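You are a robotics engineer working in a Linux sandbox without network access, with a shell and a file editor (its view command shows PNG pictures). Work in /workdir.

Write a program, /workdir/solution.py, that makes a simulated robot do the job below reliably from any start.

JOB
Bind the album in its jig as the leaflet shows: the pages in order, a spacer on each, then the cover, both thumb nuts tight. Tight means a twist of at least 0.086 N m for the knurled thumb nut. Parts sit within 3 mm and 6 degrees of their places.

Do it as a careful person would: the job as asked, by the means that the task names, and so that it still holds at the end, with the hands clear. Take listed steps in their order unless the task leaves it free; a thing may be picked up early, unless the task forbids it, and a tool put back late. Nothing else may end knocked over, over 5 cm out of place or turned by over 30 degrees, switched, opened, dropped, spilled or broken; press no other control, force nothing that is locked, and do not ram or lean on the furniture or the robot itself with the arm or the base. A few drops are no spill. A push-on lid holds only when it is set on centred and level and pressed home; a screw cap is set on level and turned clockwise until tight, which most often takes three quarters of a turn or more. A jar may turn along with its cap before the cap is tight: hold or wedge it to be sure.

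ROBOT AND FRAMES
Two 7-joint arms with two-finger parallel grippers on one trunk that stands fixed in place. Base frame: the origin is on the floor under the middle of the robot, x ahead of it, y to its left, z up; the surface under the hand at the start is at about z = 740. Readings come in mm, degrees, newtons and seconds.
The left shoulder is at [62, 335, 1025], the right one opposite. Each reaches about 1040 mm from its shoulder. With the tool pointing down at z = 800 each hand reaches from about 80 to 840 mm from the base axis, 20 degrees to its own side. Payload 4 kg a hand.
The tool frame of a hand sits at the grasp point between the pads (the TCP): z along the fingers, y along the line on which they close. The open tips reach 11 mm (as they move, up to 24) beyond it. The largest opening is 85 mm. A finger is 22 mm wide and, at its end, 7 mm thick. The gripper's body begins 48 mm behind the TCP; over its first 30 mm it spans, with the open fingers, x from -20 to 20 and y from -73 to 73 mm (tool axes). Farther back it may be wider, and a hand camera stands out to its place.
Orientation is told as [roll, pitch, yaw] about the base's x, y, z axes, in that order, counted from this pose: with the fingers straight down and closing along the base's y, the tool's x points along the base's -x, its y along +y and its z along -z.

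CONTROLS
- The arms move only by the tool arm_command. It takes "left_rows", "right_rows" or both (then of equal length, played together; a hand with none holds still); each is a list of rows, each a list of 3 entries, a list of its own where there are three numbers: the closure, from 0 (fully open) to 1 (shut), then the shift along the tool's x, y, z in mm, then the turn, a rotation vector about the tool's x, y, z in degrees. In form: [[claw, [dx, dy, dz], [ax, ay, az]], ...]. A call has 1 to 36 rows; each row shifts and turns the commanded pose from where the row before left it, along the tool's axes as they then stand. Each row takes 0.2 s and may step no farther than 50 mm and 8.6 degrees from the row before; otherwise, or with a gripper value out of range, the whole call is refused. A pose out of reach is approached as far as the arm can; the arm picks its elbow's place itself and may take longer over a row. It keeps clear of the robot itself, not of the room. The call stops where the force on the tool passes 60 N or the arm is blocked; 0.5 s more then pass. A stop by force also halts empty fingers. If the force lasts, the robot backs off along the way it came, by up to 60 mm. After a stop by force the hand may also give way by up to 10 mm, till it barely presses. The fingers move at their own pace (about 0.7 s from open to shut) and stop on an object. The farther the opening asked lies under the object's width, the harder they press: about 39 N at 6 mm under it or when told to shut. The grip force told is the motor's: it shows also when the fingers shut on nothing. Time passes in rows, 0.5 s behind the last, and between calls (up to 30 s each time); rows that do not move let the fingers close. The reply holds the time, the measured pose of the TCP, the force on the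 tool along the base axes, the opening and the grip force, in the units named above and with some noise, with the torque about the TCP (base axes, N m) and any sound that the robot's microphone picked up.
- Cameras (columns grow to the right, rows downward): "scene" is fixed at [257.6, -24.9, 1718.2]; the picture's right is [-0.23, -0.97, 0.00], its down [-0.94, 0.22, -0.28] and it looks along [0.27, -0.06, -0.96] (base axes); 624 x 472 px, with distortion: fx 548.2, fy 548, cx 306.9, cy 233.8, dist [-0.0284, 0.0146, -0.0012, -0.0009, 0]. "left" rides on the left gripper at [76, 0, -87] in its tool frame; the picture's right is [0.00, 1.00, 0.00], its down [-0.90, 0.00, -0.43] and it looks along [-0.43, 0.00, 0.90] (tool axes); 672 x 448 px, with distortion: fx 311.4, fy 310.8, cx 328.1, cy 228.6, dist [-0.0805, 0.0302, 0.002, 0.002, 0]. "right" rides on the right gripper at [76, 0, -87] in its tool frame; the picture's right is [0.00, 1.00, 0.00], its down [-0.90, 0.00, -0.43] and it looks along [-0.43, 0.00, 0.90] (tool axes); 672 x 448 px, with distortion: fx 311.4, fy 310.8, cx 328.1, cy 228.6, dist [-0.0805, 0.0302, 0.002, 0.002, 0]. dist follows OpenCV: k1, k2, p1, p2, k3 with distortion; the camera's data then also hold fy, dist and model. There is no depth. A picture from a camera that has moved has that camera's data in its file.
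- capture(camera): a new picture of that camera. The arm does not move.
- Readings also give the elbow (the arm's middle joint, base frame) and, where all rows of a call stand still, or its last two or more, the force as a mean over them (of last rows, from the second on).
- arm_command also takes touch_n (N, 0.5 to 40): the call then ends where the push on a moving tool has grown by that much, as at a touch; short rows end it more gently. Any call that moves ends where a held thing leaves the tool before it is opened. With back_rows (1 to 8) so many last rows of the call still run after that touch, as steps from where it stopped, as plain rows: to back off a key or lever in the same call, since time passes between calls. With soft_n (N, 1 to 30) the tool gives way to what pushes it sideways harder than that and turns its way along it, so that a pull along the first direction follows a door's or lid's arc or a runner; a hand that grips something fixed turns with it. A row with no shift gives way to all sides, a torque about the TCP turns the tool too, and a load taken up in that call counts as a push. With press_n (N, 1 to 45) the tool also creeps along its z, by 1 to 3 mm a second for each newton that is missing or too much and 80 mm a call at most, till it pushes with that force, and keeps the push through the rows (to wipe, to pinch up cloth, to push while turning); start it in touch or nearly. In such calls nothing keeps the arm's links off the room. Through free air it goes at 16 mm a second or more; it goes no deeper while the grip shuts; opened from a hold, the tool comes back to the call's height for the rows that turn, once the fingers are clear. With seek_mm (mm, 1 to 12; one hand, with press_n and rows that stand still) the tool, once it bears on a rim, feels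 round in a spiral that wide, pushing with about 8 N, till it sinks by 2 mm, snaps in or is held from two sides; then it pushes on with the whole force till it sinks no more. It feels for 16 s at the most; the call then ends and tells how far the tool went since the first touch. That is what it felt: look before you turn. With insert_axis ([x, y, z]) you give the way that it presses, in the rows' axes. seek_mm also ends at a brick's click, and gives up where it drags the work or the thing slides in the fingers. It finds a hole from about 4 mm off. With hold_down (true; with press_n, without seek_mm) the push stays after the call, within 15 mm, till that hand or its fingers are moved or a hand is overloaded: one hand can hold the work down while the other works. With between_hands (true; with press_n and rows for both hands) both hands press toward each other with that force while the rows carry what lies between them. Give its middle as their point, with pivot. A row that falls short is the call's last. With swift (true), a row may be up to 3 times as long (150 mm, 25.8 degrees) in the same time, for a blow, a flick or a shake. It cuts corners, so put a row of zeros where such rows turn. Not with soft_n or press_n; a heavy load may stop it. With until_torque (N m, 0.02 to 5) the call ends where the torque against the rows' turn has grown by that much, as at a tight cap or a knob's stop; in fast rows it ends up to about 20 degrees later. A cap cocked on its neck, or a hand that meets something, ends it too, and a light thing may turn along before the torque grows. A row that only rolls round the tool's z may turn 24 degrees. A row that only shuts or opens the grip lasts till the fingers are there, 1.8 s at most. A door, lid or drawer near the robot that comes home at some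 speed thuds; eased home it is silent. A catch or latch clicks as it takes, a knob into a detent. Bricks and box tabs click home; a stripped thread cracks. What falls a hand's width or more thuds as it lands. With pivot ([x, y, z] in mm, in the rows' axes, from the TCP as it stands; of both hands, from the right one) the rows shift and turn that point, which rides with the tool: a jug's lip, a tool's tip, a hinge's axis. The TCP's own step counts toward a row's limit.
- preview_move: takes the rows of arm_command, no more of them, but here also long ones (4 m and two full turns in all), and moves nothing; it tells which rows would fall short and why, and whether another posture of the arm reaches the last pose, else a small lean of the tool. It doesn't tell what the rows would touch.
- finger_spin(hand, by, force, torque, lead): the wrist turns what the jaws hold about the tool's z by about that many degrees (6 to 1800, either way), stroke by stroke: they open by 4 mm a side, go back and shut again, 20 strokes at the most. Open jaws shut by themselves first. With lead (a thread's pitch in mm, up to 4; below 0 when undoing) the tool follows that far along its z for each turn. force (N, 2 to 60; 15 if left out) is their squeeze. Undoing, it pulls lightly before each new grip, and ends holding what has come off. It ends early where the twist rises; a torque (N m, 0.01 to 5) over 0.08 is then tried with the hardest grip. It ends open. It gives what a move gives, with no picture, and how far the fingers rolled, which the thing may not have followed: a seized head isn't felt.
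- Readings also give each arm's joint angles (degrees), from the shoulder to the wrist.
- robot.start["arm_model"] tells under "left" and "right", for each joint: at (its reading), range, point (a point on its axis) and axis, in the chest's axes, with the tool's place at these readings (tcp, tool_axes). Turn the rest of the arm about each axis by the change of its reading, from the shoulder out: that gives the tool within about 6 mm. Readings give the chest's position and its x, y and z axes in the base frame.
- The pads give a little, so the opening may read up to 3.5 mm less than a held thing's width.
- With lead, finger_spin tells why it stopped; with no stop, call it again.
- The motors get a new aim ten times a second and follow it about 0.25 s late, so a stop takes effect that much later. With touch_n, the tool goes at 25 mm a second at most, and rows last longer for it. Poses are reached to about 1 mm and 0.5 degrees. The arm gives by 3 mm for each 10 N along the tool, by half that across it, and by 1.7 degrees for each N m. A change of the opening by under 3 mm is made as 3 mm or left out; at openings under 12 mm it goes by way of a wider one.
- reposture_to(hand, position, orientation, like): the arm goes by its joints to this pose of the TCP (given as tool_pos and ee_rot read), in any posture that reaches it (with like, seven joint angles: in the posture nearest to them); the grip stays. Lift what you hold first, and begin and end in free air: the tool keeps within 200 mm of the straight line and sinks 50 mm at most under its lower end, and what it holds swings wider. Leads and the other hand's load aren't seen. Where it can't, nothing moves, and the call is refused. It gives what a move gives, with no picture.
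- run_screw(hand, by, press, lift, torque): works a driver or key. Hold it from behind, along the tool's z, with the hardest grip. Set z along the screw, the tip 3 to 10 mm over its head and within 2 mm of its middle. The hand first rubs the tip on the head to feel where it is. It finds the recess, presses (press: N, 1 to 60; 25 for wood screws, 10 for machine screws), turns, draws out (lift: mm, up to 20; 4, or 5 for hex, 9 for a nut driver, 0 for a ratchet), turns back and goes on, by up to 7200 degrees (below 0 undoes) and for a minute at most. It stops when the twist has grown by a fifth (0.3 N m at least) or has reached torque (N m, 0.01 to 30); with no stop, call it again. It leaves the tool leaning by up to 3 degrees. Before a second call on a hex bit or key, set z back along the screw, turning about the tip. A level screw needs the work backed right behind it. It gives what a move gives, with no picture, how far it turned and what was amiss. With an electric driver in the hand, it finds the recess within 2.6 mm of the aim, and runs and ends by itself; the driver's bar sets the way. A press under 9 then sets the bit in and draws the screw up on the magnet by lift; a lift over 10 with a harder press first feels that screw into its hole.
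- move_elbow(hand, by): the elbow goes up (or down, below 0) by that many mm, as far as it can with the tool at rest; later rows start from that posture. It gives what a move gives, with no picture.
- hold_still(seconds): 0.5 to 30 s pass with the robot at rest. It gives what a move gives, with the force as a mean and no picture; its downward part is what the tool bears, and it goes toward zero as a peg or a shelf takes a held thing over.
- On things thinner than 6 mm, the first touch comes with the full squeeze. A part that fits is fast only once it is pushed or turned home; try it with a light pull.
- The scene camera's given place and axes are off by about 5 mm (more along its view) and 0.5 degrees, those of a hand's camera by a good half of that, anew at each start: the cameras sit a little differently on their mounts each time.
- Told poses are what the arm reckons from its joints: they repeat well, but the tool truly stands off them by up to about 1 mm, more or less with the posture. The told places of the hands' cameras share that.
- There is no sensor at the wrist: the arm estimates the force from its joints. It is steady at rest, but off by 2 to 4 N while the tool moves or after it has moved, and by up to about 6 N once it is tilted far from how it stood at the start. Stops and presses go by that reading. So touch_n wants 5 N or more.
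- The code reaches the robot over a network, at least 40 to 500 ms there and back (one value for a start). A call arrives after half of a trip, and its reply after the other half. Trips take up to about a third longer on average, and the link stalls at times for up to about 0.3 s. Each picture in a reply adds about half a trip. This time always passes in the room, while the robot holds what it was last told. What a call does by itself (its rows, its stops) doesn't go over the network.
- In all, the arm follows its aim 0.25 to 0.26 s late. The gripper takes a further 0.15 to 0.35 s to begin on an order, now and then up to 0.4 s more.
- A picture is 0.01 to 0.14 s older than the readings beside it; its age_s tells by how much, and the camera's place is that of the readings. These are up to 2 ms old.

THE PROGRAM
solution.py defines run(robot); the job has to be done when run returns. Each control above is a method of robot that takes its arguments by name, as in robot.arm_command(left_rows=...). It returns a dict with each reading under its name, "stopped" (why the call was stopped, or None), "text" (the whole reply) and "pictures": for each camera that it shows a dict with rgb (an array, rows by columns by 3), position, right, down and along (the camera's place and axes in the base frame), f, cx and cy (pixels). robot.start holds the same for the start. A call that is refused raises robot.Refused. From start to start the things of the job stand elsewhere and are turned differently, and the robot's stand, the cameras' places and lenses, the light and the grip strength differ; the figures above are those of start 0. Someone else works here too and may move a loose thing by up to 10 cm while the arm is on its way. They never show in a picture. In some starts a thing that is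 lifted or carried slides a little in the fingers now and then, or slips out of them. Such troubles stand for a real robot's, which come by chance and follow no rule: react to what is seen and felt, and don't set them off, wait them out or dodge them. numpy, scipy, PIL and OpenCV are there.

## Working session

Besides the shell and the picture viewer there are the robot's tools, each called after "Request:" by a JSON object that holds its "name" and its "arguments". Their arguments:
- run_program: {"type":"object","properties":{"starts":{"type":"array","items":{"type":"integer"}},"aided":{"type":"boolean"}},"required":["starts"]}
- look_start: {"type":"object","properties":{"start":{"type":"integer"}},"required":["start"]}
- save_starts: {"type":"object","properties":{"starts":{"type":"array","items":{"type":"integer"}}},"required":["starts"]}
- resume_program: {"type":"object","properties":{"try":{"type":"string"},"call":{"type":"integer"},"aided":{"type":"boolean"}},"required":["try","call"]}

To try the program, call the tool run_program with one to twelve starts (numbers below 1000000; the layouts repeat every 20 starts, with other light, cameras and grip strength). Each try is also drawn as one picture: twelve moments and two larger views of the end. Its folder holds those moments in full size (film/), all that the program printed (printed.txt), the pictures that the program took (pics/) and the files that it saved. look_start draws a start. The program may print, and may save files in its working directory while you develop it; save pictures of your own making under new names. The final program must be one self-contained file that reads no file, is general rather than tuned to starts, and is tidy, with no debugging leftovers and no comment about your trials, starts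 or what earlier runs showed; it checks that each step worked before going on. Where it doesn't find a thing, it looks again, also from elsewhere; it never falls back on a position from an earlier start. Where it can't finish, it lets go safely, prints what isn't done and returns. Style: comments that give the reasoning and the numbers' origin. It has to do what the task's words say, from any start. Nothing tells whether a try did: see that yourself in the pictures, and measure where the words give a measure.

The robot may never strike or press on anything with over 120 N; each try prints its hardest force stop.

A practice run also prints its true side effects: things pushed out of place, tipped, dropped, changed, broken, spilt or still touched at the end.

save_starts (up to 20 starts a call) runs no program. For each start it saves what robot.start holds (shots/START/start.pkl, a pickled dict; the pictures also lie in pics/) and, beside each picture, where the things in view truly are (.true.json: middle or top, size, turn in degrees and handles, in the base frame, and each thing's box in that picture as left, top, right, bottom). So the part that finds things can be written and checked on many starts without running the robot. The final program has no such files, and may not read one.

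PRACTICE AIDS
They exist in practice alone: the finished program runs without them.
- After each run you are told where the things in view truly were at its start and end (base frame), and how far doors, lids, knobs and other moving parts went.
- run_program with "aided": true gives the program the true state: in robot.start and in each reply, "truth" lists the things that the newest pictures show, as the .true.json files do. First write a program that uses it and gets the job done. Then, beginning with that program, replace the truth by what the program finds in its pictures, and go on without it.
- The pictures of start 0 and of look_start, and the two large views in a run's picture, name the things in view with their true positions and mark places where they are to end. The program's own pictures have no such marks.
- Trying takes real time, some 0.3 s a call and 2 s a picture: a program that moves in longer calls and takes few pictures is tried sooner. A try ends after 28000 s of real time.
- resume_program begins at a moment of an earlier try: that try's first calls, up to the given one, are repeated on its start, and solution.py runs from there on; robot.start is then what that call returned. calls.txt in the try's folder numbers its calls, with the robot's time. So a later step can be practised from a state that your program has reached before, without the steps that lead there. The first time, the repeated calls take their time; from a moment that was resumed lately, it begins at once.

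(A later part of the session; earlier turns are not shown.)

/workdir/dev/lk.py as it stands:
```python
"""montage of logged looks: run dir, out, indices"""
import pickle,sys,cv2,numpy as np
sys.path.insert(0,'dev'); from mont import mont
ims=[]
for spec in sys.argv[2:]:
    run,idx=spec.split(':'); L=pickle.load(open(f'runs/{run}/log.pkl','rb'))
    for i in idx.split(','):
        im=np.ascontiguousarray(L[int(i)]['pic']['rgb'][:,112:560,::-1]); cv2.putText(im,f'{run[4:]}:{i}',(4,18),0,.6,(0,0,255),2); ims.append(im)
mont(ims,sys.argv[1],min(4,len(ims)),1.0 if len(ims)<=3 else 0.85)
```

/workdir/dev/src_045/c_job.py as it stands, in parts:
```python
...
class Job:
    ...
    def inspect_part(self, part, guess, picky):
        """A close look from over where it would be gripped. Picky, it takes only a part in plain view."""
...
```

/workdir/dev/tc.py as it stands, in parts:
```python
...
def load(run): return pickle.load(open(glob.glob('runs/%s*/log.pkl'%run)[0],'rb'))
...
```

Request:
{"name": "run_program", "arguments": {"starts": [3,6,12,13,14,15,16,17,18,19], "aided": true}}

```text
start 3: the program ran to its end; ended at 496 s after 299 calls; force stops 0; side effects: none; picture: runs/045_start3/film.png
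truly, at the start (base frame, mm): pink album page middle [520.0, -352.0, 760.0], turned -88.0 degrees; spacer strip middle [520.0, 67.0, 759.0], turned -90.0 degrees; green album page middle [520.0, 141.0, 760.0], turned -92.0 degrees; spacer strip middle [520.0, 220.0, 759.0], turned -90.0 degrees; yellow album page middle [520.0, -6.0, 760.0], turned -89.0 degrees; spacer strip middle [520.0, -428.0, 759.0], turned -90.0 degrees; front cover middle [520.0, -255.0, 759.0], turned -91.0 degrees; knurled thumb nut middle [435.0, -356.0, 754.0], turned -171.0 degrees; knurled thumb nut middle [400.0, -427.0, 754.0], turned 98.0 degrees; back cover middle [520.0, -130.0, 771.0], turned -90.0 degrees; album project board middle [480.0, -130.0, 750.0], turned -90.0 degrees; album leaflet middle [834.0, -123.0, 873.0], turned -77.0 degrees
truly, at the end (base frame, mm): pink album page middle [519.0, -135.0, 762.0], turned -90.0 degrees; spacer strip middle [519.0, -112.0, 763.0], turned -90.0 degrees; green album page middle [520.0, -134.0, 767.0], turned -90.0 degrees; spacer strip middle [520.0, -111.0, 773.0], turned -90.0 degrees; yellow album page middle [519.0, -135.0, 772.0], turned -90.0 degrees; front cover middle [519.0, -131.0, 776.0], turned -90.0 degrees; knurled thumb nut middle [435.0, -356.0, 754.0], turned -171.0 degrees; knurled thumb nut middle [400.0, -427.0, 754.0], turned 98.0 degrees
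Trying again: forced drop.
Trying again: forced drop.
Trying again: forced drop.
Trying again: forced drop.
Trying again: forced drop.
Trying again: the fingers do not hold it.
Trying again: forced drop.
Trying again: forced drop.
The album is bound.

start 6: the program ran to its end; ended at 550 s after 333 calls; force stops 4, the hardest at 70 N; side effects: album back tipped; album back was pushed out of place; picture: runs/045_start6/film.png
truly, at the start (base frame, mm): pink album page middle [670.0, -302.0, 760.0], turned -88.0 degrees; spacer strip middle [670.0, 117.0, 759.0], turned -90.0 degrees; green album page middle [670.0, 191.0, 760.0], turned -92.0 degrees; spacer strip middle [670.0, 270.0, 759.0], turned -90.0 degrees; yellow album page middle [670.0, 44.0, 760.0], turned -89.0 degrees; spacer strip middle [670.0, -378.0, 759.0], turned -90.0 degrees; front cover middle [670.0, -205.0, 759.0], turned -91.0 degrees; knurled thumb nut middle [583.0, 78.0, 754.0], turned -156.0 degrees; knurled thumb nut middle [501.0, -237.0, 754.0], turned -41.0 degrees; album project board middle [630.0, -80.0, 750.0], turned -90.0 degrees; back cover middle [670.0, -80.0, 771.0], turned -90.0 degrees
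truly, at the end (base frame, mm): pink album page middle [675.0, -44.0, 788.0], turned -80.0 degrees; spacer strip middle [700.0, -8.0, 766.0], turned -6.0 degrees; green album page middle [670.0, 191.0, 760.0], turned -92.0 degrees; spacer strip middle [670.0, 270.0, 759.0], turned -90.0 degrees; yellow album page middle [663.0, 71.0, 760.0], turned -75.0 degrees; spacer strip middle [662.0, -30.0, 769.0], turned -78.0 degrees; front cover middle [678.0, -72.0, 780.0], turned -85.0 degrees; knurled thumb nut middle [583.0, 78.0, 754.0], turned -156.0 degrees; knurled thumb nut middle [501.0, -237.0, 754.0], turned -41.0 degrees
Trying again: forced drop.
Trying again: forced drop.
Trying again: the fingers do not hold it.
Trying again: the fingers do not hold it.
Trying again: the right arm did not get there (stopped in row 3 (right hand): the force on the tool passed its limit at 60 N (the readings are from after the stop); the commanded pose is now the measured one).
Trying again: the right arm did not get there (stopped in row 3 (right hand): the force on the tool passed its limit at 66 N (the readings are from after the stop); the commanded pose is now the measured one).
Trying again: the right arm did not get there (stopped in row 3 (right hand): the arm was blocked (hand on something outside); the commanded pose is now the measured one).
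Trying again: the right arm did not get there (stopped in row 3 (right hand): the arm was blocked (hand on something outside); the commanded pose is now the measured one).
Trying again: the right arm did not get there (stopped in row 3 (right hand): the force on the tool passed its limit at 70 N (the readings are from after the stop); the commanded pose is now the measured one).
Trying again: the right arm did not get there (stopped in row 3 (right hand): the force on the tool passed its limit at 65 N (the readings are from after the stop); the commanded pose is now the measured one).
Stopped, as a step failed too often. Not done: spacer, green page, spacer, yellow page, spacer, cover, thumb nut, thumb nut.

start 12: the program ran to its end; ended at 646 s after 377 calls; force stops 0; side effects: none; picture: runs/045_start12/film.png
truly, at the start (base frame, mm): pink album page middle [670.0, -352.0, 760.0], turned -88.0 degrees; spacer strip middle [670.0, 67.0, 759.0], turned -90.0 degrees; green album page middle [670.0, 141.0, 760.0], turned -92.0 degrees; spacer strip middle [670.0, 220.0, 759.0], turned -90.0 degrees; yellow album page middle [670.0, -6.0, 760.0], turned -89.0 degrees; spacer strip middle [670.0, -428.0, 759.0], turned -90.0 degrees; front cover middle [670.0, -255.0, 759.0], turned -91.0 degrees; knurled thumb nut middle [563.0, -66.0, 754.0], turned -5.0 degrees; knurled thumb nut middle [539.0, -373.0, 754.0], turned -161.0 degrees; album project board middle [630.0, -130.0, 750.0], turned -90.0 degrees; back cover middle [670.0, -130.0, 771.0], turned -90.0 degrees; fern-stamped pink t-shirt middle [691.0, 820.0, 742.0], its own corners (two of the hem, then the upper outer ends) [[459.0, 987.0, 742.0], [459.0, 654.0, 742.0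], [806.0, 568.0, 743.0], [806.0, 1073.0, 743.0]], the middle of its top edge [894.0, 820.0, 742.0], 100% lying open
truly, at the end (base frame, mm): pink album page middle [669.0, -134.0, 762.0], turned -90.0 degrees; green album page middle [669.0, -134.0, 767.0], turned -91.0 degrees; spacer strip middle [669.0, -112.0, 768.0], turned -90.0 degrees; yellow album page middle [670.0, -6.0, 760.0], turned -89.0 degrees; spacer strip middle [665.0, -92.0, 760.0], turned 90.0 degrees; front cover middle [670.0, -255.0, 759.0], turned -91.0 degrees; knurled thumb nut middle [563.0, -66.0, 754.0], turned -5.0 degrees; knurled thumb nut middle [539.0, -373.0, 754.0], turned -161.0 degrees
Trying again: forced drop.
Trying again: forced drop.
Trying again: forced drop.
Trying again: forced drop.
Trying again: the fingers do not hold it.
Trying again: the fingers do not hold it.
Trying again: the fingers do not hold it.
Trying again: the fingers do not hold it.
Trying again: the fingers do not hold it.
Trying again: the fingers do not hold it.
Trying again: the fingers do not hold it.
Trying again: the fingers do not hold it.
Stopped, as a step failed too often. Not done: spacer, yellow page, spacer, cover, thumb nut, thumb nut.

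start 13: the program ran to its end; ended at 521 s after 321 calls; force stops 0; side effects: none; picture: runs/045_start13/film.png
truly, at the start (base frame, mm): pink album page middle [620.0, -352.0, 760.0], turned -88.0 degrees; spacer strip middle [620.0, 67.0, 759.0], turned -90.0 degrees; green album page middle [620.0, 141.0, 760.0], turned -92.0 degrees; spacer strip middle [620.0, 220.0, 759.0], turned -90.0 degrees; yellow album page middle [620.0, -6.0, 760.0], turned -89.0 degrees; spacer strip middle [620.0, -428.0, 759.0], turned -90.0 degrees; front cover middle [620.0, -255.0, 759.0], turned -91.0 degrees; knurled thumb nut middle [534.0, -277.0, 754.0], turned 87.0 degrees; knurled thumb nut middle [605.0, -496.0, 754.0], turned 4.0 degrees; back cover middle [620.0, -130.0, 771.0], turned -90.0 degrees; album project board middle [580.0, -130.0, 750.0], turned -90.0 degrees; album leaflet middle [901.0, -32.0, 873.0], turned -101.0 degrees
truly, at the end (base frame, mm): pink album page middle [619.0, -133.0, 762.0], turned -90.0 degrees; green album page middle [619.0, -133.0, 767.0], turned -90.0 degrees; spacer strip middle [619.0, -111.0, 773.0], turned -90.0 degrees; yellow album page middle [619.0, -134.0, 772.0], turned -90.0 degrees; front cover middle [619.0, -130.0, 776.0], turned -90.0 degrees; knurled thumb nut middle [534.0, -277.0, 754.0], turned 87.0 degrees; knurled thumb nut middle [605.0, -496.0, 754.0], turned 4.0 degrees
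Trying again: forced drop.
Trying again: forced drop.
Trying again: forced drop.
Trying again: forced drop.
Trying again: the fingers do not hold it.
Trying again: forced drop.
Trying again: forced drop.
Trying again: forced drop.
The album is bound.

start 14: the program ran to its end; ended at 561 s after 374 calls; force stops 0; side effects: none; picture: runs/045_start14/film.png
truly, at the start (base frame, mm): pink album page middle [570.0, -302.0, 760.0], turned -88.0 degrees; spacer strip middle [570.0, 117.0, 759.0], turned -90.0 degrees; green album page middle [570.0, 191.0, 760.0], turned -92.0 degrees; spacer strip middle [570.0, 270.0, 759.0], turned -90.0 degrees; yellow album page middle [570.0, 44.0, 760.0], turned -89.0 degrees; spacer strip middle [570.0, -378.0, 759.0], turned -90.0 degrees; front cover middle [570.0, -205.0, 759.0], turned -91.0 degrees; knurled thumb nut middle [632.0, -415.0, 754.0], turned -65.0 degrees; knurled thumb nut middle [457.0, -63.0, 754.0], turned -157.0 degrees; back cover middle [570.0, -80.0, 771.0], turned -90.0 degrees; album project board middle [530.0, -80.0, 750.0], turned -90.0 degrees; album leaflet middle [845.0, -172.0, 873.0], turned -89.0 degrees
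truly, at the end (base frame, mm): pink album page middle [569.0, -84.0, 762.0], turned -91.0 degrees; spacer strip middle [569.0, -60.0, 763.0], turned -90.0 degrees; green album page middle [569.0, -84.0, 768.0], turned -90.0 degrees; spacer strip middle [569.0, -60.0, 773.0], turned -90.0 degrees; yellow album page middle [569.0, -83.0, 773.0], turned -90.0 degrees; front cover middle [569.0, -80.0, 777.0], turned -90.0 degrees; knurled thumb nut middle [632.0, -415.0, 754.0], turned -65.0 degrees; knurled thumb nut middle [457.0, -63.0, 754.0], turned -157.0 degrees
Trying again: forced drop.
Trying again: forced drop.
Trying again: forced drop.
Trying again: the fingers do not hold it.
Trying again: forced drop.
Trying again: forced drop.
Trying again: forced drop.
Trying again: forced drop.
Trying again: a finger came down on something.
The album is bound.

start 15: the program ran to its end; ended at 414 s after 271 calls; force stops 0; side effects: none; picture: runs/045_start15/film.png
truly, at the start (base frame, mm): pink album page middle [520.0, -402.0, 760.0], turned -88.0 degrees; spacer strip middle [520.0, 17.0, 759.0], turned -90.0 degrees; green album page middle [520.0, 91.0, 760.0], turned -92.0 degrees; spacer strip middle [520.0, 170.0, 759.0], turned -90.0 degrees; yellow album page middle [520.0, -56.0, 760.0], turned -89.0 degrees; spacer strip middle [520.0, -478.0, 759.0], turned -90.0 degrees; front cover middle [520.0, -305.0, 759.0], turned -91.0 degrees; knurled thumb nut middle [389.0, -21.0, 754.0], turned 78.0 degrees; knurled thumb nut middle [417.0, -479.0, 754.0], turned -145.0 degrees; back cover middle [520.0, -180.0, 771.0], turned -90.0 degrees; album leaflet middle [809.0, -99.0, 873.0], turned -103.0 degrees; album project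 board middle [480.0, -180.0, 750.0], turned -90.0 degrees
truly, at the end (base frame, mm): pink album page middle [523.0, -229.0, 762.0], turned -91.0 degrees; spacer strip middle [525.0, -155.0, 749.0], turned 90.0 degrees; green album page middle [524.0, 47.0, 760.0], turned -92.0 degrees; spacer strip middle [525.0, 126.0, 759.0], turned -90.0 degrees; yellow album page middle [524.0, -96.0, 760.0], turned -90.0 degrees; spacer strip middle [520.0, -522.0, 759.0], turned -91.0 degrees; front cover middle [522.0, -349.0, 759.0], turned -92.0 degrees; knurled thumb nut middle [393.0, -63.0, 754.0], turned 78.0 degrees; knurled thumb nut middle [417.0, -521.0, 754.0], turned -146.0 degrees; album project board middle [483.0, -226.0, 750.0], turned -90.0 degrees; back cover middle [522.0, -225.0, 771.0], turned -91.0 degrees
Trying again: forced drop.
Trying again: forced drop.
Trying again: the fingers do not hold it.
Trying again: the fingers do not hold it.
Trying again: a finger came down on something.
Trying again: the right arm did not get there (out of reach).
Trying again: a finger came down on something.
Trying again: a finger came down on something.
Trying again: a finger came down on something.
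Trying again: a finger came down on something.
Trying again: a finger came down on something.
Trying again: a finger came down on something.
Trying again: a finger came down on something.
Trying again: a finger came down on something.
Stopped, as a step failed too often. Not done: spacer, green page, spacer, yellow page, spacer, cover, thumb nut, thumb nut.

start 16: the program ran to its end; ended at 934 s after 530 calls; force stops 0; side effects: none; picture: runs/045_start16/film.png
truly, at the start (base frame, mm): pink album page middle [670.0, -302.0, 760.0], turned -88.0 degrees; spacer strip middle [670.0, 117.0, 759.0], turned -90.0 degrees; green album page middle [670.0, 191.0, 760.0], turned -92.0 degrees; spacer strip middle [670.0, 270.0, 759.0], turned -90.0 degrees; yellow album page middle [670.0, 44.0, 760.0], turned -89.0 degrees; spacer strip middle [670.0, -378.0, 759.0], turned -90.0 degrees; front cover middle [670.0, -205.0, 759.0], turned -91.0 degrees; knurled thumb nut middle [553.0, -116.0, 754.0], turned 44.0 degrees; knurled thumb nut middle [495.0, -150.0, 754.0], turned -22.0 degrees; album project board middle [630.0, -80.0, 750.0], turned -90.0 degrees; back cover middle [670.0, -80.0, 771.0], turned -90.0 degrees
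truly, at the end (base frame, mm): pink album page middle [670.0, -83.0, 767.0], turned -90.0 degrees; spacer strip middle [670.0, 117.0, 759.0], turned -90.0 degrees; green album page middle [670.0, 191.0, 760.0], turned -92.0 degrees; spacer strip middle [670.0, 270.0, 759.0], turned -90.0 degrees; yellow album page middle [670.0, 44.0, 760.0], turned -89.0 degrees; spacer strip middle [670.0, -378.0, 759.0], turned -90.0 degrees; front cover middle [671.0, -79.0, 763.0], turned -90.0 degrees; knurled thumb nut middle [553.0, -116.0, 754.0], turned 44.0 degrees; knurled thumb nut middle [495.0, -150.0, 754.0], turned -22.0 degrees
Trying again: forced drop.
Stopped, as a step failed too often. Not done: pink page, spacer, green page, spacer, yellow page, spacer, cover, thumb nut, thumb nut.

start 17: the program ran to its end; ended at 517 s after 315 calls; force stops 0; side effects: none; picture: runs/045_start17/film.png
truly, at the start (base frame, mm): pink album page middle [670.0, -302.0, 760.0], turned -88.0 degrees; spacer strip middle [670.0, 117.0, 759.0], turned -90.0 degrees; green album page middle [670.0, 191.0, 760.0], turned -92.0 degrees; spacer strip middle [670.0, 270.0, 759.0], turned -90.0 degrees; yellow album page middle [670.0, 44.0, 760.0], turned -89.0 degrees; spacer strip middle [670.0, -378.0, 759.0], turned -90.0 degrees; front cover middle [670.0, -205.0, 759.0], turned -91.0 degrees; knurled thumb nut middle [513.0, 72.0, 754.0], turned -140.0 degrees; knurled thumb nut middle [497.0, -147.0, 754.0], turned 164.0 degrees; album project board middle [630.0, -80.0, 750.0], turned -90.0 degrees; back cover middle [670.0, -80.0, 771.0], turned -90.0 degrees
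truly, at the end (base frame, mm): pink album page middle [670.0, -84.0, 762.0], turned -90.0 degrees; spacer strip middle [670.0, -60.0, 763.0], turned -90.0 degrees; green album page middle [670.0, -84.0, 767.0], turned -90.0 degrees; spacer strip middle [670.0, -61.0, 773.0], turned -90.0 degrees; yellow album page middle [670.0, -82.0, 772.0], turned -90.0 degrees; front cover middle [670.0, -79.0, 776.0], turned -90.0 degrees; knurled thumb nut middle [513.0, 72.0, 754.0], turned -140.0 degrees; knurled thumb nut middle [497.0, -147.0, 754.0], turned 164.0 degrees
Trying again: forced drop.
Trying again: forced drop.
Trying again: forced drop.
Trying again: forced drop.
Trying again: forced drop.
Trying again: forced drop.
Trying again: forced drop.
The album is bound.

start 18: the program ran to its end; ended at 435 s after 285 calls; force stops 0; side effects: none; picture: runs/045_start18/film.png
truly, at the start (base frame, mm): pink album page middle [570.0, -302.0, 760.0], turned -88.0 degrees; spacer strip middle [570.0, 117.0, 759.0], turned -90.0 degrees; green album page middle [570.0, 191.0, 760.0], turned -92.0 degrees; spacer strip middle [570.0, 270.0, 759.0], turned -90.0 degrees; yellow album page middle [570.0, 44.0, 760.0], turned -89.0 degrees; spacer strip middle [570.0, -378.0, 759.0], turned -90.0 degrees; front cover middle [570.0, -205.0, 759.0], turned -91.0 degrees; knurled thumb nut middle [381.0, -229.0, 754.0], turned -5.0 degrees; knurled thumb nut middle [484.0, 11.0, 754.0], turned -10.0 degrees; back cover middle [570.0, -80.0, 771.0], turned -90.0 degrees; album project board middle [530.0, -80.0, 750.0], turned -90.0 degrees
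truly, at the end (base frame, mm): pink album page middle [566.0, -130.0, 762.0], turned -91.0 degrees; spacer strip middle [570.0, -57.0, 749.0], turned -92.0 degrees; green album page middle [570.0, 144.0, 760.0], turned -93.0 degrees; spacer strip middle [571.0, 223.0, 759.0], turned -91.0 degrees; yellow album page middle [570.0, 5.0, 760.0], turned -91.0 degrees; spacer strip middle [564.0, -423.0, 759.0], turned -91.0 degrees; front cover middle [566.0, -251.0, 759.0], turned -92.0 degrees; knurled thumb nut middle [377.0, -271.0, 754.0], turned -6.0 degrees; knurled thumb nut middle [483.0, -33.0, 754.0], turned -11.0 degrees
Trying again: forced drop.
Trying again: the fingers do not hold it.
Trying again: forced drop.
Trying again: a finger came down on something.
Trying again: the fingers do not hold it.
Trying again: a finger came down on something.
Trying again: the right arm did not get there (out of reach).
Trying again: a finger came down on something.
Trying again: a finger came down on something.
Trying again: a finger came down on something.
Trying again: a finger came down on something.
Trying again: a finger came down on something.
Trying again: a finger came down on something.
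Trying again: the fingers do not hold it.
Stopped, as a step failed too often. Not done: spacer, green page, spacer, yellow page, spacer, cover, thumb nut, thumb nut.

start 19: the program ran to its end; ended at 1069 s after 493 calls; force stops 0; side effects: none; picture: runs/045_start19/film.png
truly, at the start (base frame, mm): pink album page middle [570.0, -302.0, 760.0], turned -88.0 degrees; spacer strip middle [570.0, 117.0, 759.0], turned -90.0 degrees; green album page middle [570.0, 191.0, 760.0], turned -92.0 degrees; spacer strip middle [570.0, 270.0, 759.0], turned -90.0 degrees; yellow album page middle [570.0, 44.0, 760.0], turned -89.0 degrees; spacer strip middle [570.0, -378.0, 759.0], turned -90.0 degrees; front cover middle [570.0, -205.0, 759.0], turned -91.0 degrees; knurled thumb nut middle [650.0, -420.0, 754.0], turned -145.0 degrees; knurled thumb nut middle [582.0, -435.0, 754.0], turned -108.0 degrees; back cover middle [570.0, -80.0, 771.0], turned -90.0 degrees; album project board middle [530.0, -80.0, 750.0], turned -90.0 degrees; album leaflet middle [852.0, -166.0, 873.0], turned -94.0 degrees
truly, at the end (base frame, mm): pink album page middle [571.0, -84.0, 762.0], turned -90.0 degrees; green album page middle [570.0, -85.0, 767.0], turned -90.0 degrees; spacer strip middle [570.0, -61.0, 768.0], turned -90.0 degrees; yellow album page middle [570.0, -84.0, 772.0], turned -90.0 degrees; spacer strip middle [569.0, -183.0, 762.0], turned -90.0 degrees; front cover middle [570.0, -205.0, 759.0], turned -91.0 degrees; knurled thumb nut middle [650.0, -420.0, 754.0], turned -145.0 degrees; knurled thumb nut middle [582.0, -435.0, 754.0], turned -108.0 degrees
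Trying again: forced drop.
Trying again: forced drop.
Trying again: forced drop.
Trying again: forced drop.
Trying again: forced drop.
Trying again: no spacer was found.
Trying again: no spacer was found.
Trying again: no spacer was found.
Trying again: no spacer was found.
Trying again: no spacer was found.
Trying again: no spacer was found.
Trying again: no spacer was found.
Trying again: no spacer was found.
Trying again: no spacer was found.
Trying again: no spacer was found.
Trying again: no spacer was found.
Trying again: no spacer was found.
Trying again: no spacer was found.
Trying again: no spacer was found.
Trying again: no spacer was found.
Trying again: no spacer was found.
Trying again: no spacer was found.
Trying again: no spacer was found.
Trying again: no spacer was found.
Trying again: no spacer was found.
Stopped, as a step failed too often. Not done: spacer, cover, thumb nut, thumb nut.
```

```bash
cd /workdir; cat > dev/tl.sh <<'E'
#!/bin/sh
# compact trace after the last forced drop: run dir, lines
grep -v -e "fit " -e is_home -e "stack RAISED" -e "stack (" -e "^   stop.*asked" runs/$1/trace.txt | tac | awk '{print} /FORCED DROP/{exit}' | tac | sed 's/inspect_part.*->/insp/; s/^ *look \([0-9]*\) .*/L\1/; s/ F \[[^]]*\]//g; s/\(\.[0-9]\)[0-9]/\1/g; s/RAISED the fingers do not hold it/NOHOLD/; s/-> None//; s/\[.load.*//' | head -$2 | tr '\n' ' ' | sed 's/  */ /g; s/ \(L[0-9]* L[0-9]* \)/\n\1/g' | cut -c1-260; echo
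E
for s in 6 12 15 18; do echo == $s; sh dev/tl.sh 045_start$s 44; done; grep -n "^DRAG" dev/src_040/c_job.py
```

```text
== 6
 FORCED DROP spacer s 1.0 still [672.8 -62.3 796.7 0.0 -0.0 -0.0]
L16 L17 166 insp ([673.8 -62.2 788.9 -0. -0.3 -0.3]) costs [1.0, 1.1, 1.1, 1.1, 1.1, 1.2, 1.2, 1.4] GRIP tips [ 2.1 -0.8 -4.6] w 26.5 -> 16.0 of 16.0 174 pick_part L18 174 see_in_hand L19 176 see_in_hand 188 thread_on_posts L20 190 insp ([671.7 -60.2 768.0 -0.
L21 L22 220 insp ([680.6 -96.6 813.4 -2.4 -37.9 5.9]) L23 222 insp None
L24 L25 228 insp ([ 670.5 -377.6 761.1 -0. -0.6 -0.0]) costs [0.0, 0.3, 0.4, 1.1, 1.1, 1.2, 1.2, 0.5] GRIP tips [-5.8 0.7 -4.6] w 19.9 -> 16.0 of 16.0 238 pick_part L26 238 see_in_hand L27 241 see_in_hand L28 251 see_in_hand L29 261 see_in_hand L30 272 see_in_
L31 L32 289 insp ([667.6 -52.1 774.5 0.3 -11.1 3.7]) 

== 12
 FORCED DROP spacer s 1.0 still [ 665.1 -110.3 796.5 -0.0 0.0 -0.0] L31 293 insp ([664.4 -94.2 761.7 -2.9 -0.0 -0.0])
L32 L33 298 insp ([664.8 -93.7 762.4 -19.6 0.1 0.0]) costs [1.0, 1.1, 1.1, 1.1, 1.1, 1.2, 1.2, 1.4] 307 drag_aside
L34 L35 313 insp ([664.8 -93.5 761.9 -18.6 0.1 0.0]) costs [1.0, 1.1, 1.1, 1.1, 1.1, 1.2, 1.2, 1.4] 322 drag_aside L36 325 insp None
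L37 L38 337 insp ([669.7 220.3 761.1 0. -0.2 0.0]) costs [0.0, 0.1, 0.4, 1.1, 1.1, 1.2, 1.2, 0.5] GRIP tips [ 3.5 -0. -3.2] w 20.0 -> 16.1 of 16.0 347 pick_part L39 347 see_in_hand L40 351 see_in_hand 363 thread_on_posts
L41 L42 375 insp ([664.8 -92.9 761.9 -24.1 -0.1 -0.0])
L43 L44 380 insp ([664.9 -92.8 762.1 -23.9 0.3 0.1]) costs [1.0, 1.1, 1.1, 1.1, 1.1, 1.2, 1.2, 1.4] GRIP tips [ 1.3 -3.2 2.8] w 20.5 -> 7.6 of 16.0 389 pick_part NOHOLD
L45 L46 399 insp ([664.8 -92.2 761.2 -16.2 0.5 0.3]) costs [1.0, 1.1, 1.1, 1.1, 1.1, 1.2, 1.2, 1.4] 408 drag_aside
L47 L48 414 insp ([664.9 -92.5 761.9 -16.4 0.2 0.2]) costs [1.0, 1.1, 1.1, 1.1, 1.1, 1.2, 1.2, 1.4] 

== 15
 FORCED DROP spacer s 0.6 still [520.2 -89.7 797.7 0.0 -0.5 0.8]
L17 L18 154 insp ([ 521.1 -101.7 751.7 -0. -0.0 -0.7])
L19 L20 158 insp ([ 521.4 -101.8 752. -0. -0.2 -0.6]) costs [0.3, 0.3, 0.6, 0.8, 0.9, 1.2, 0.9, 0.6] GRIP tips [2.5 0.5 3.3] w 25.6 -> 7.2 of 16.0 166 pick_part NOHOLD
L21 L22 173 insp ([ 521.5 -101.8 752.2 -0. -0.0 -0.7]) costs [0.1, 0.1, 0.3, 0.5, 0.6, 1.0, 0.7, 0.6] stop right stopped in row 3 (right hand): the held thing left the tool; the commanded pose is now the [510.4, -101.3, 777.2] [1.3, 2.3, 2.0] [-0.3, -0.1, -0.2
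L23 L24 188 insp ([ 521.2 -103.9 751.4 0. -0.3 0.8]) costs [0.2, 0.3, 0.3, 0.7, 0.5, 1.2, 0.6, 0.6] 195 drag_aside
L25 L26 202 insp ([ 521.7 -108.4 752.7 0. -0.2 0.8]) costs [0.6, 0.6, 0.7, 0.7, 0.7, 0.9, 0.5, 0.5] 210 drag_aside
L27 L28 216 insp ([ 521.9 -115.0 751.4 0. -0.5 0.8]) costs [0.6, 0.7, 0.6, 0.8, 0.6, 1.0, 0.6, 0.6] 223 pick_part RAISED a finger came down on something
L29 L30 228 insp ([ 521.9 -115.1 751.6 0. -0.1 0.7 ]) costs [0.4, 0.5, 0.5, 0.7, 0.5, 0.9, 0.5, 0.6] 236 drag_aside
L31 L32 242 insp ([ 522.6 -122.8 750.5 -0. 0.1 0.6]) costs [0.6, 0.7, 0.6, 0.8, 0.6, 0.9, 0.6, 0.7] MOVE FAILED the right arm did not get there (out of reach) goal [ 527.3 -122.8 780.4 -178.9 -0.9 -18.8] at [ 527.6 -122.4 783. 178.9 0.9 18.6] miss 2.6 [17.5, 4

== 18
 FORCED DROP spacer s 0.7 moving [569.8 -23.0 796.8 0.1 -0.2 -0.2]
L18 L19 174 insp ([569.4 -3.3 750.6 -0. -0.2 -1.1])
L20 L21 178 insp ([569.8 -3.4 751.3 -0. -0.1 -1.0]) costs [0.2, 0.4, 0.4, 0.7, 0.6, 1.2, 0.6, 0.5] 183 pick_part RAISED a finger came down on something
L22 L23 189 insp ([569.6 -3.2 750.6 0. 0.2 -1.0]) costs [0.2, 0.3, 0.3, 0.6, 0.5, 1.2, 0.5, 0.5] GRIP tips [-6. 0.5 1.6] w 20.0 -> 7.5 of 16.0 198 pick_part NOHOLD
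L24 L25 205 insp ([570.3 0.6 750.7 -0. -0.0 -4.8]) costs [0.0, 0.1, 0.4, 0.4, 0.7, 1.0, 0.7, 0.6] 212 drag_aside
L26 L27 219 insp ([570.8 -5.1 751.3 -0.0 -0.4 -4.9]) costs [0.2, 0.3, 0.4, 0.4, 0.5, 0.9, 0.5, 0.6] 224 pick_part RAISED a finger came down on something
L28 L29 229 insp ([570.6 -5.1 751.0 -0. -0.0 -4.8]) costs [0.2, 0.2, 0.4, 0.4, 0.4, 1.0, 0.4, 0.6] 237 drag_aside
L30 L31 243 insp ([570.3 -11.3 751.0 -0.0 -0.3 -4.7]) costs [0.4, 0.4, 0.6, 0.4, 0.6, 0.9, 0.5, 0.5] MOVE FAILED the right arm did not get there (out of reach) goal [551.0 -9.7 780.9 178.3 -7.3 18.7] at [551.1 -8. 783.2 178.3 -7.6 18.9 ] miss 2.9 [27.2, 49.9, 
L32 L33 262 insp ([570.2 -11.2 750.1 0.0 0.1 -4.6]) costs [0.6, 0.5, 0.6, 0.5, 0.6, 1.0, 0.5, 0.5] 269 drag_aside
L34 L35 275 insp ([570.1 -18.5 751.1 -0.0 -0.1 -4.1]) 

11:DRAG = 35.0                 # brings the grip at u = -24 out past the end of a neighbour's photo
```

```bash
cd /workdir && awk '/FORCED DROP spacer s 1.00/{f=1} f' runs/045_start6/trace.txt | grep -v -e "fit " -e "stack RAISED" | sed 's/stopped in row.*asked; the c* *//; s/inspect_part.*->/insp/' | sed -n 12,34p | cut -c1-170; python3 dev/lk.py pics/f45.png 045_start6:16,20,21,23 045_start12:32 045_start15:19,23 045_start18:20
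```

```text
176 see_in_hand  -> None ['load', '[ -2.48  -0.11  19.99 179.02   1.38  18.66]']
   stop right [668.2, -60.8, 799.4] [-0.1, 1.2, -2.3] [-0.21, -0.18, -0.21] 16.0
188 thread_on_posts  -> None
188 stack (spacer) -> False
   look 20 right [21, 52, -12, 66, 19, 53, -38]
190 insp ([671.72 -60.28 768.06  -0.01  -0.27  -0.41])
   stop right [670.8, -60.6, 790.9] [-1.4, 0.1, -0.4] [-0.05, -0.23, -0.07] 0.0
197 feel_height ([670.41 -60.79 759.76] 768.06 764.76 6.00) -> 766.88
   stop right [670.4, -61.0, 791.1] [-2.2, -1.3, 0.2] [0.09, -0.32, -0.09] 0.0
205 feel_height ([670.41 -60.79 759.76] 768.06 764.76 12.00) -> 767.08
205 is_home  -> False
   costs [1.0, 1.1, 1.1, 1.1, 1.1, 1.2, 1.2, 1.4]
   stop right [668.3, -60.0, 793.1] [1.1, -0.9, -0.6] [0.01, -0.03, -0.05] 26.1
   GRIP tips [1.6 0.2 1.2] F [0.9, -0.9, -0.2] w 26.1 -> 8.2 of 16.0 F [1.2, -2.0, 3.1]
213 pick_part RAISED the fingers do not hold it
   look 21 right [20, 53, -12, 66, 19, 53, -38]
   look 22 right [13, 50, -13, 74, 19, 48, -33]
220 insp ([680.67 -96.61 813.41  -2.49 -37.96   5.99])
   look 23 right [14, 48, -16, 65, 19, 57, -25]
222 insp None
   look 24 right [-15, 46, -18, 82, 18, 42, -8]
   look 25 right [-7, 46, -17, 83, 19, 42, -16]
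228 insp ([ 670.59 -377.62  761.18   -0.     -0.68   -0.05])
```

View /workdir/pics/f45.png

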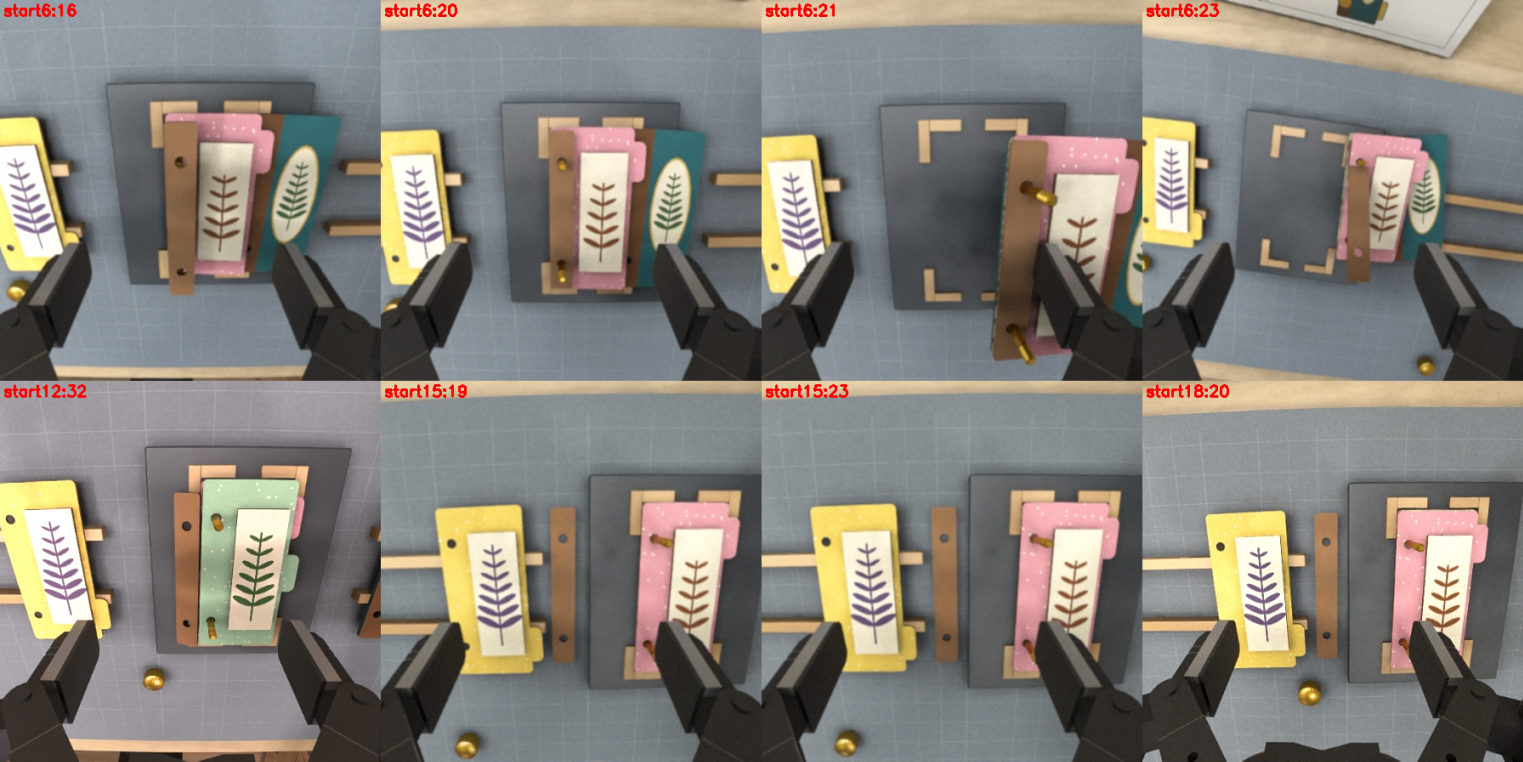

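```bash
cd /workdir && for s in 6 16; do echo == $s; awk '/FORCED DROP pink/{f=1} f' runs/045_start$s/trace.txt | grep -v -e "fit " -e "stack RAISED" -e is_home | sed 's/stopped in row.*asked; the c* *//; s/inspect_part.*->/insp/; s/^ *look \([0-9]*\) .*/L\1/' | head -21 | cut -c1-120 | tr '\n' '|' | sed 's/  */ /g'; echo; done; python3 dev/lk.py pics/f45b.png 045_start6:10,11,12,13 045_start16:10,11,12,13; echo; grep -h "GRIP.*of 32" runs/04[345]*/trace.txt | awk '{for(i=1;i<=NF;i++) if($i=="->") printf "%s ", $(i+1)}'
```

```text
== 6
 FORCED DROP pink page s 0.64 still [ 669.41 -138.92 796.5 0.1 -0.21 1.31]|L10|103 insp ([ 670.25 -138.24 760.22 -3.99 -0.36 1.35])| costs [0.5, 1.0, 1.1, 1.1, 1.1, 1.1, 1.2, 1.2]| stop right [667.9, -164.1, 786.3] [-1.0, -0.2, -1.3] [0.03, -0.27, 0.06] 36.3| GRIP tips [ 2.2 -27.5 1.3] F [-1.1, -0.3, -0.1] w 36.3 -> 30.0 of 32.0 F [-1.5, 1.1, 1.3]|116 pick_part -> None ['load', '[ -2.23 -27. 24.27 178.83 0.58 19.34]']|L11|116 see_in_hand -> None ['load', '[ -3.4 -26.92 25.13 178.76 0.99 19.7 ]']|L12|118 see_in_hand -> None ['load', '[ -3.45 -26.9 25.14 178.86 1.02 19.67]']|130 thread_on_posts -> None|130 stack (pink page) -> False|L13|133 insp ([671.66 -61.81 763.59 -4.51 -0.6 0.02])| stop right [670.4, -60.3, 786.2] [-2.1, -1.1, -2.7] [0.13, -0.36, -0.06] 0.0|142 feel_height ([670.41 -60.79 759.76] 763.59 761.76 6.00) -> 762.13|142 stack (pink page) -> True|L14|145 insp ([670.38 117.26 761.88 0.54 -1.19 -0.12])| costs [0.0, 0.1, 0.4, 1.1, 1.1, 1.2, 1.2, 0.5]|
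== 16
 FORCED DROP pink page s 0.42 still [ 669.44 -185.95 797.01 -0.42 -0.01 0.83]|L10|108 insp ([ 672.41 -185.4 763.04 0.19 -0.1 -1.45])| costs [0.5, 0.0, 0.6, 0.2, 1.1, 1.1, 1.2, 1.2]| GRIP tips [ -0.8 -18.4 -6.6] F [-0.4, -0.3, 0.4] w 64.5 -> 53.9 of 54.0 F [-0.5, 0.0, 0.7]|118 pick_part -> None ['load', '[ 0.74 -19. 13.53 -179.9 0.23 0.31]']|L11|118 see_in_hand -> None ['load', '[ -0.05 -18.38 14.3 -179.85 -0.66 0.26]']|L12|121 see_in_hand -> None ['load', '[ -0.1 -18.37 14.27 -179.84 -0.66 0.35]']| stop right [671.1, -78.5, 802.5] [-1.0, 0.1, -0.8] [-0.04, -0.2, -0.02] 53.9|L13|128 see_in_hand -> None ['load', '[ -0.11 -18.37 14.19 -179.75 -0.64 0.45]']| stop right [670.5, -78.2, 795.9] [-0.3, 0.4, -0.9] [-0.07, 0.0, 0.06] 53.9|136 thread_on_posts -> None|136 stack (pink page) -> False|L14|137 insp ([670.99 -59.68 764.84 -0.5 -0.02 -0.26])| stop right [671.2, -60.7, 788.4] [0.0, 1.6, 0.0] [-0.29, 0.05, 0.24] 0.0|145 feel_height ([670.4 -60.08 759.67] 764.84 761.67 6.00) -> 764.35| stop right [671.1, -59.9, 788.7] [0.2, -0.7, 0.6] [0.04, 0.01, -0.01] 0.0|

29.9 33.5 29.5 34.1 30.0 30.0 30.0 30.0 30.0 34.0 30.0 34.3 30.0 30.0 29.9 29.9 30.0 30.0 33.5 30.0 29.9 30.1 30.1 29.9 29.9 34.4 29.9 29.9 29.9 23.7 30.0 33.9 30.0 30.0 
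```

View /workdir/pics/f45b.png

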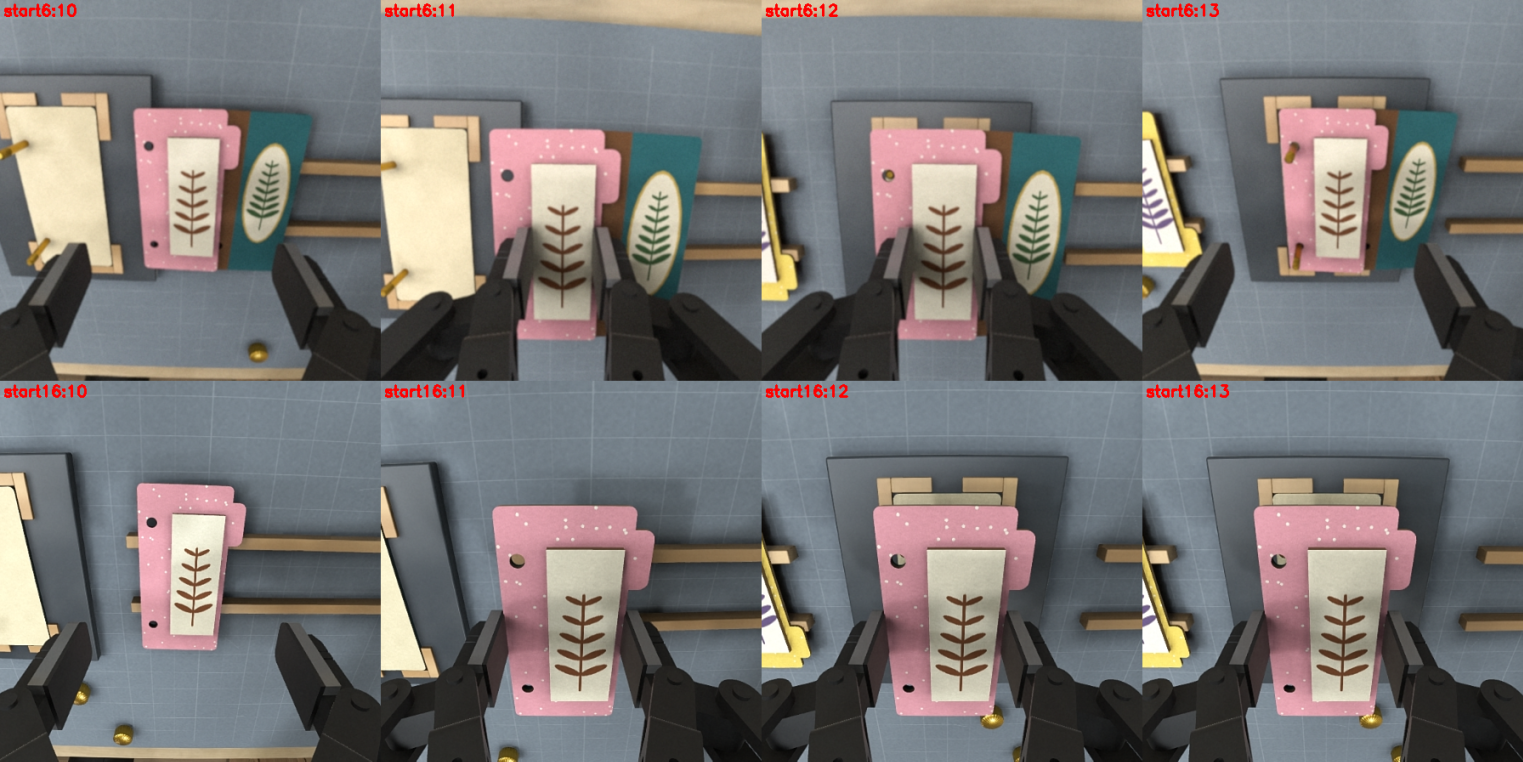

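```bash
cd /workdir && for f in runs/04[01]_start*/trace.txt; do grep -e "inspect_part.*-> (" -e "drag_clear" $f | sed 's/.*inspect_part (\([a-z]*\).*-> (\[ *\([-0-9.]*\) *\([-0-9.]*\) *\([-0-9.]*\).*/\1 \2 \3 \4/' | awk -v f=$f '/drag_clear/{d=1; next} {if (d) printf "%s %s z%.0f dx %.0f dy %.0f | ", substr(f,8,10), $1, p4, $2-p2, $3-p3; d=0; p2=$2; p3=$3; p4=$4}'; done | fold -w 250; echo
```

```text
0_start2/t spacer z760 dx -18 dy 1 | 0_start4/t spacer z763 dx -9 dy 0 | 0_start5/t spacer z752 dx -14 dy 0 | 0_start5/t spacer z752 dx -14 dy 1 | 0_start5/t spacer z751 dx -15 dy 2 | 0_start5/t spacer z751 dx -14 dy 1 | 0_start5/t spacer z751 dx -15
 dy 1 | 0_start6/t spacer z755 dx 1 dy -364 | 0_start8/t spacer z753 dx -11 dy 0 | 0_start8/t spacer z752 dx -12 dy 0 | 0_start8/t spacer z752 dx -10 dy 1 | 0_start8/t spacer z752 dx -12 dy -0 | 0_start8/t spacer z752 dx -11 dy 1 | 0_start9/t spacer 
z763 dx -32 dy 0 | 0_start9/t spacer z762 dx -28 dy 2 | 0_start9/t spacer z759 dx -6 dy -0 | 0_start9/t spacer z757 dx -26 dy 2 | 0_start9/t spacer z752 dx -30 dy 2 | 1_start3/t spacer z761 dx 1 dy -443 | 1_start3/t spacer z762 dx -143 dy -6 | 1_star
t3/t spacer z764 dx -123 dy 3 | 1_start5/t spacer z764 dx -79 dy -2 | 1_start6/t spacer z761 dx -15 dy 0 | 1_start6/t yellow z753 dx -1 dy -0 | 1_start6/t yellow z752 dx -1 dy -1 | 1_start6/t yellow z752 dx -1 dy -1 | 1_start8/t pink z766 dx -25 dy -
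1 | 1_start8/t pink z766 dx -3 dy -0 | 1_start8/t pink z763 dx -1 dy 0 | 1_start8/t spacer z765 dx -37 dy 2 | 1_start8/t spacer z763 dx -3 dy -3 | 1_start8/t spacer z761 dx -2 dy -1 | 1_start9/t spacer z761 dx -71 dy 2 | 1_start9/t spacer z761 dx -17
 dy -3 | 1_start9/t spacer z761 dx -21 dy 0 | 1_start9/t spacer z762 dx -4 dy -1 | 1_start9/t spacer z761 dx -6 dy 2 | 1_start9/t cover z760 dx -66 dy -1 | 
```

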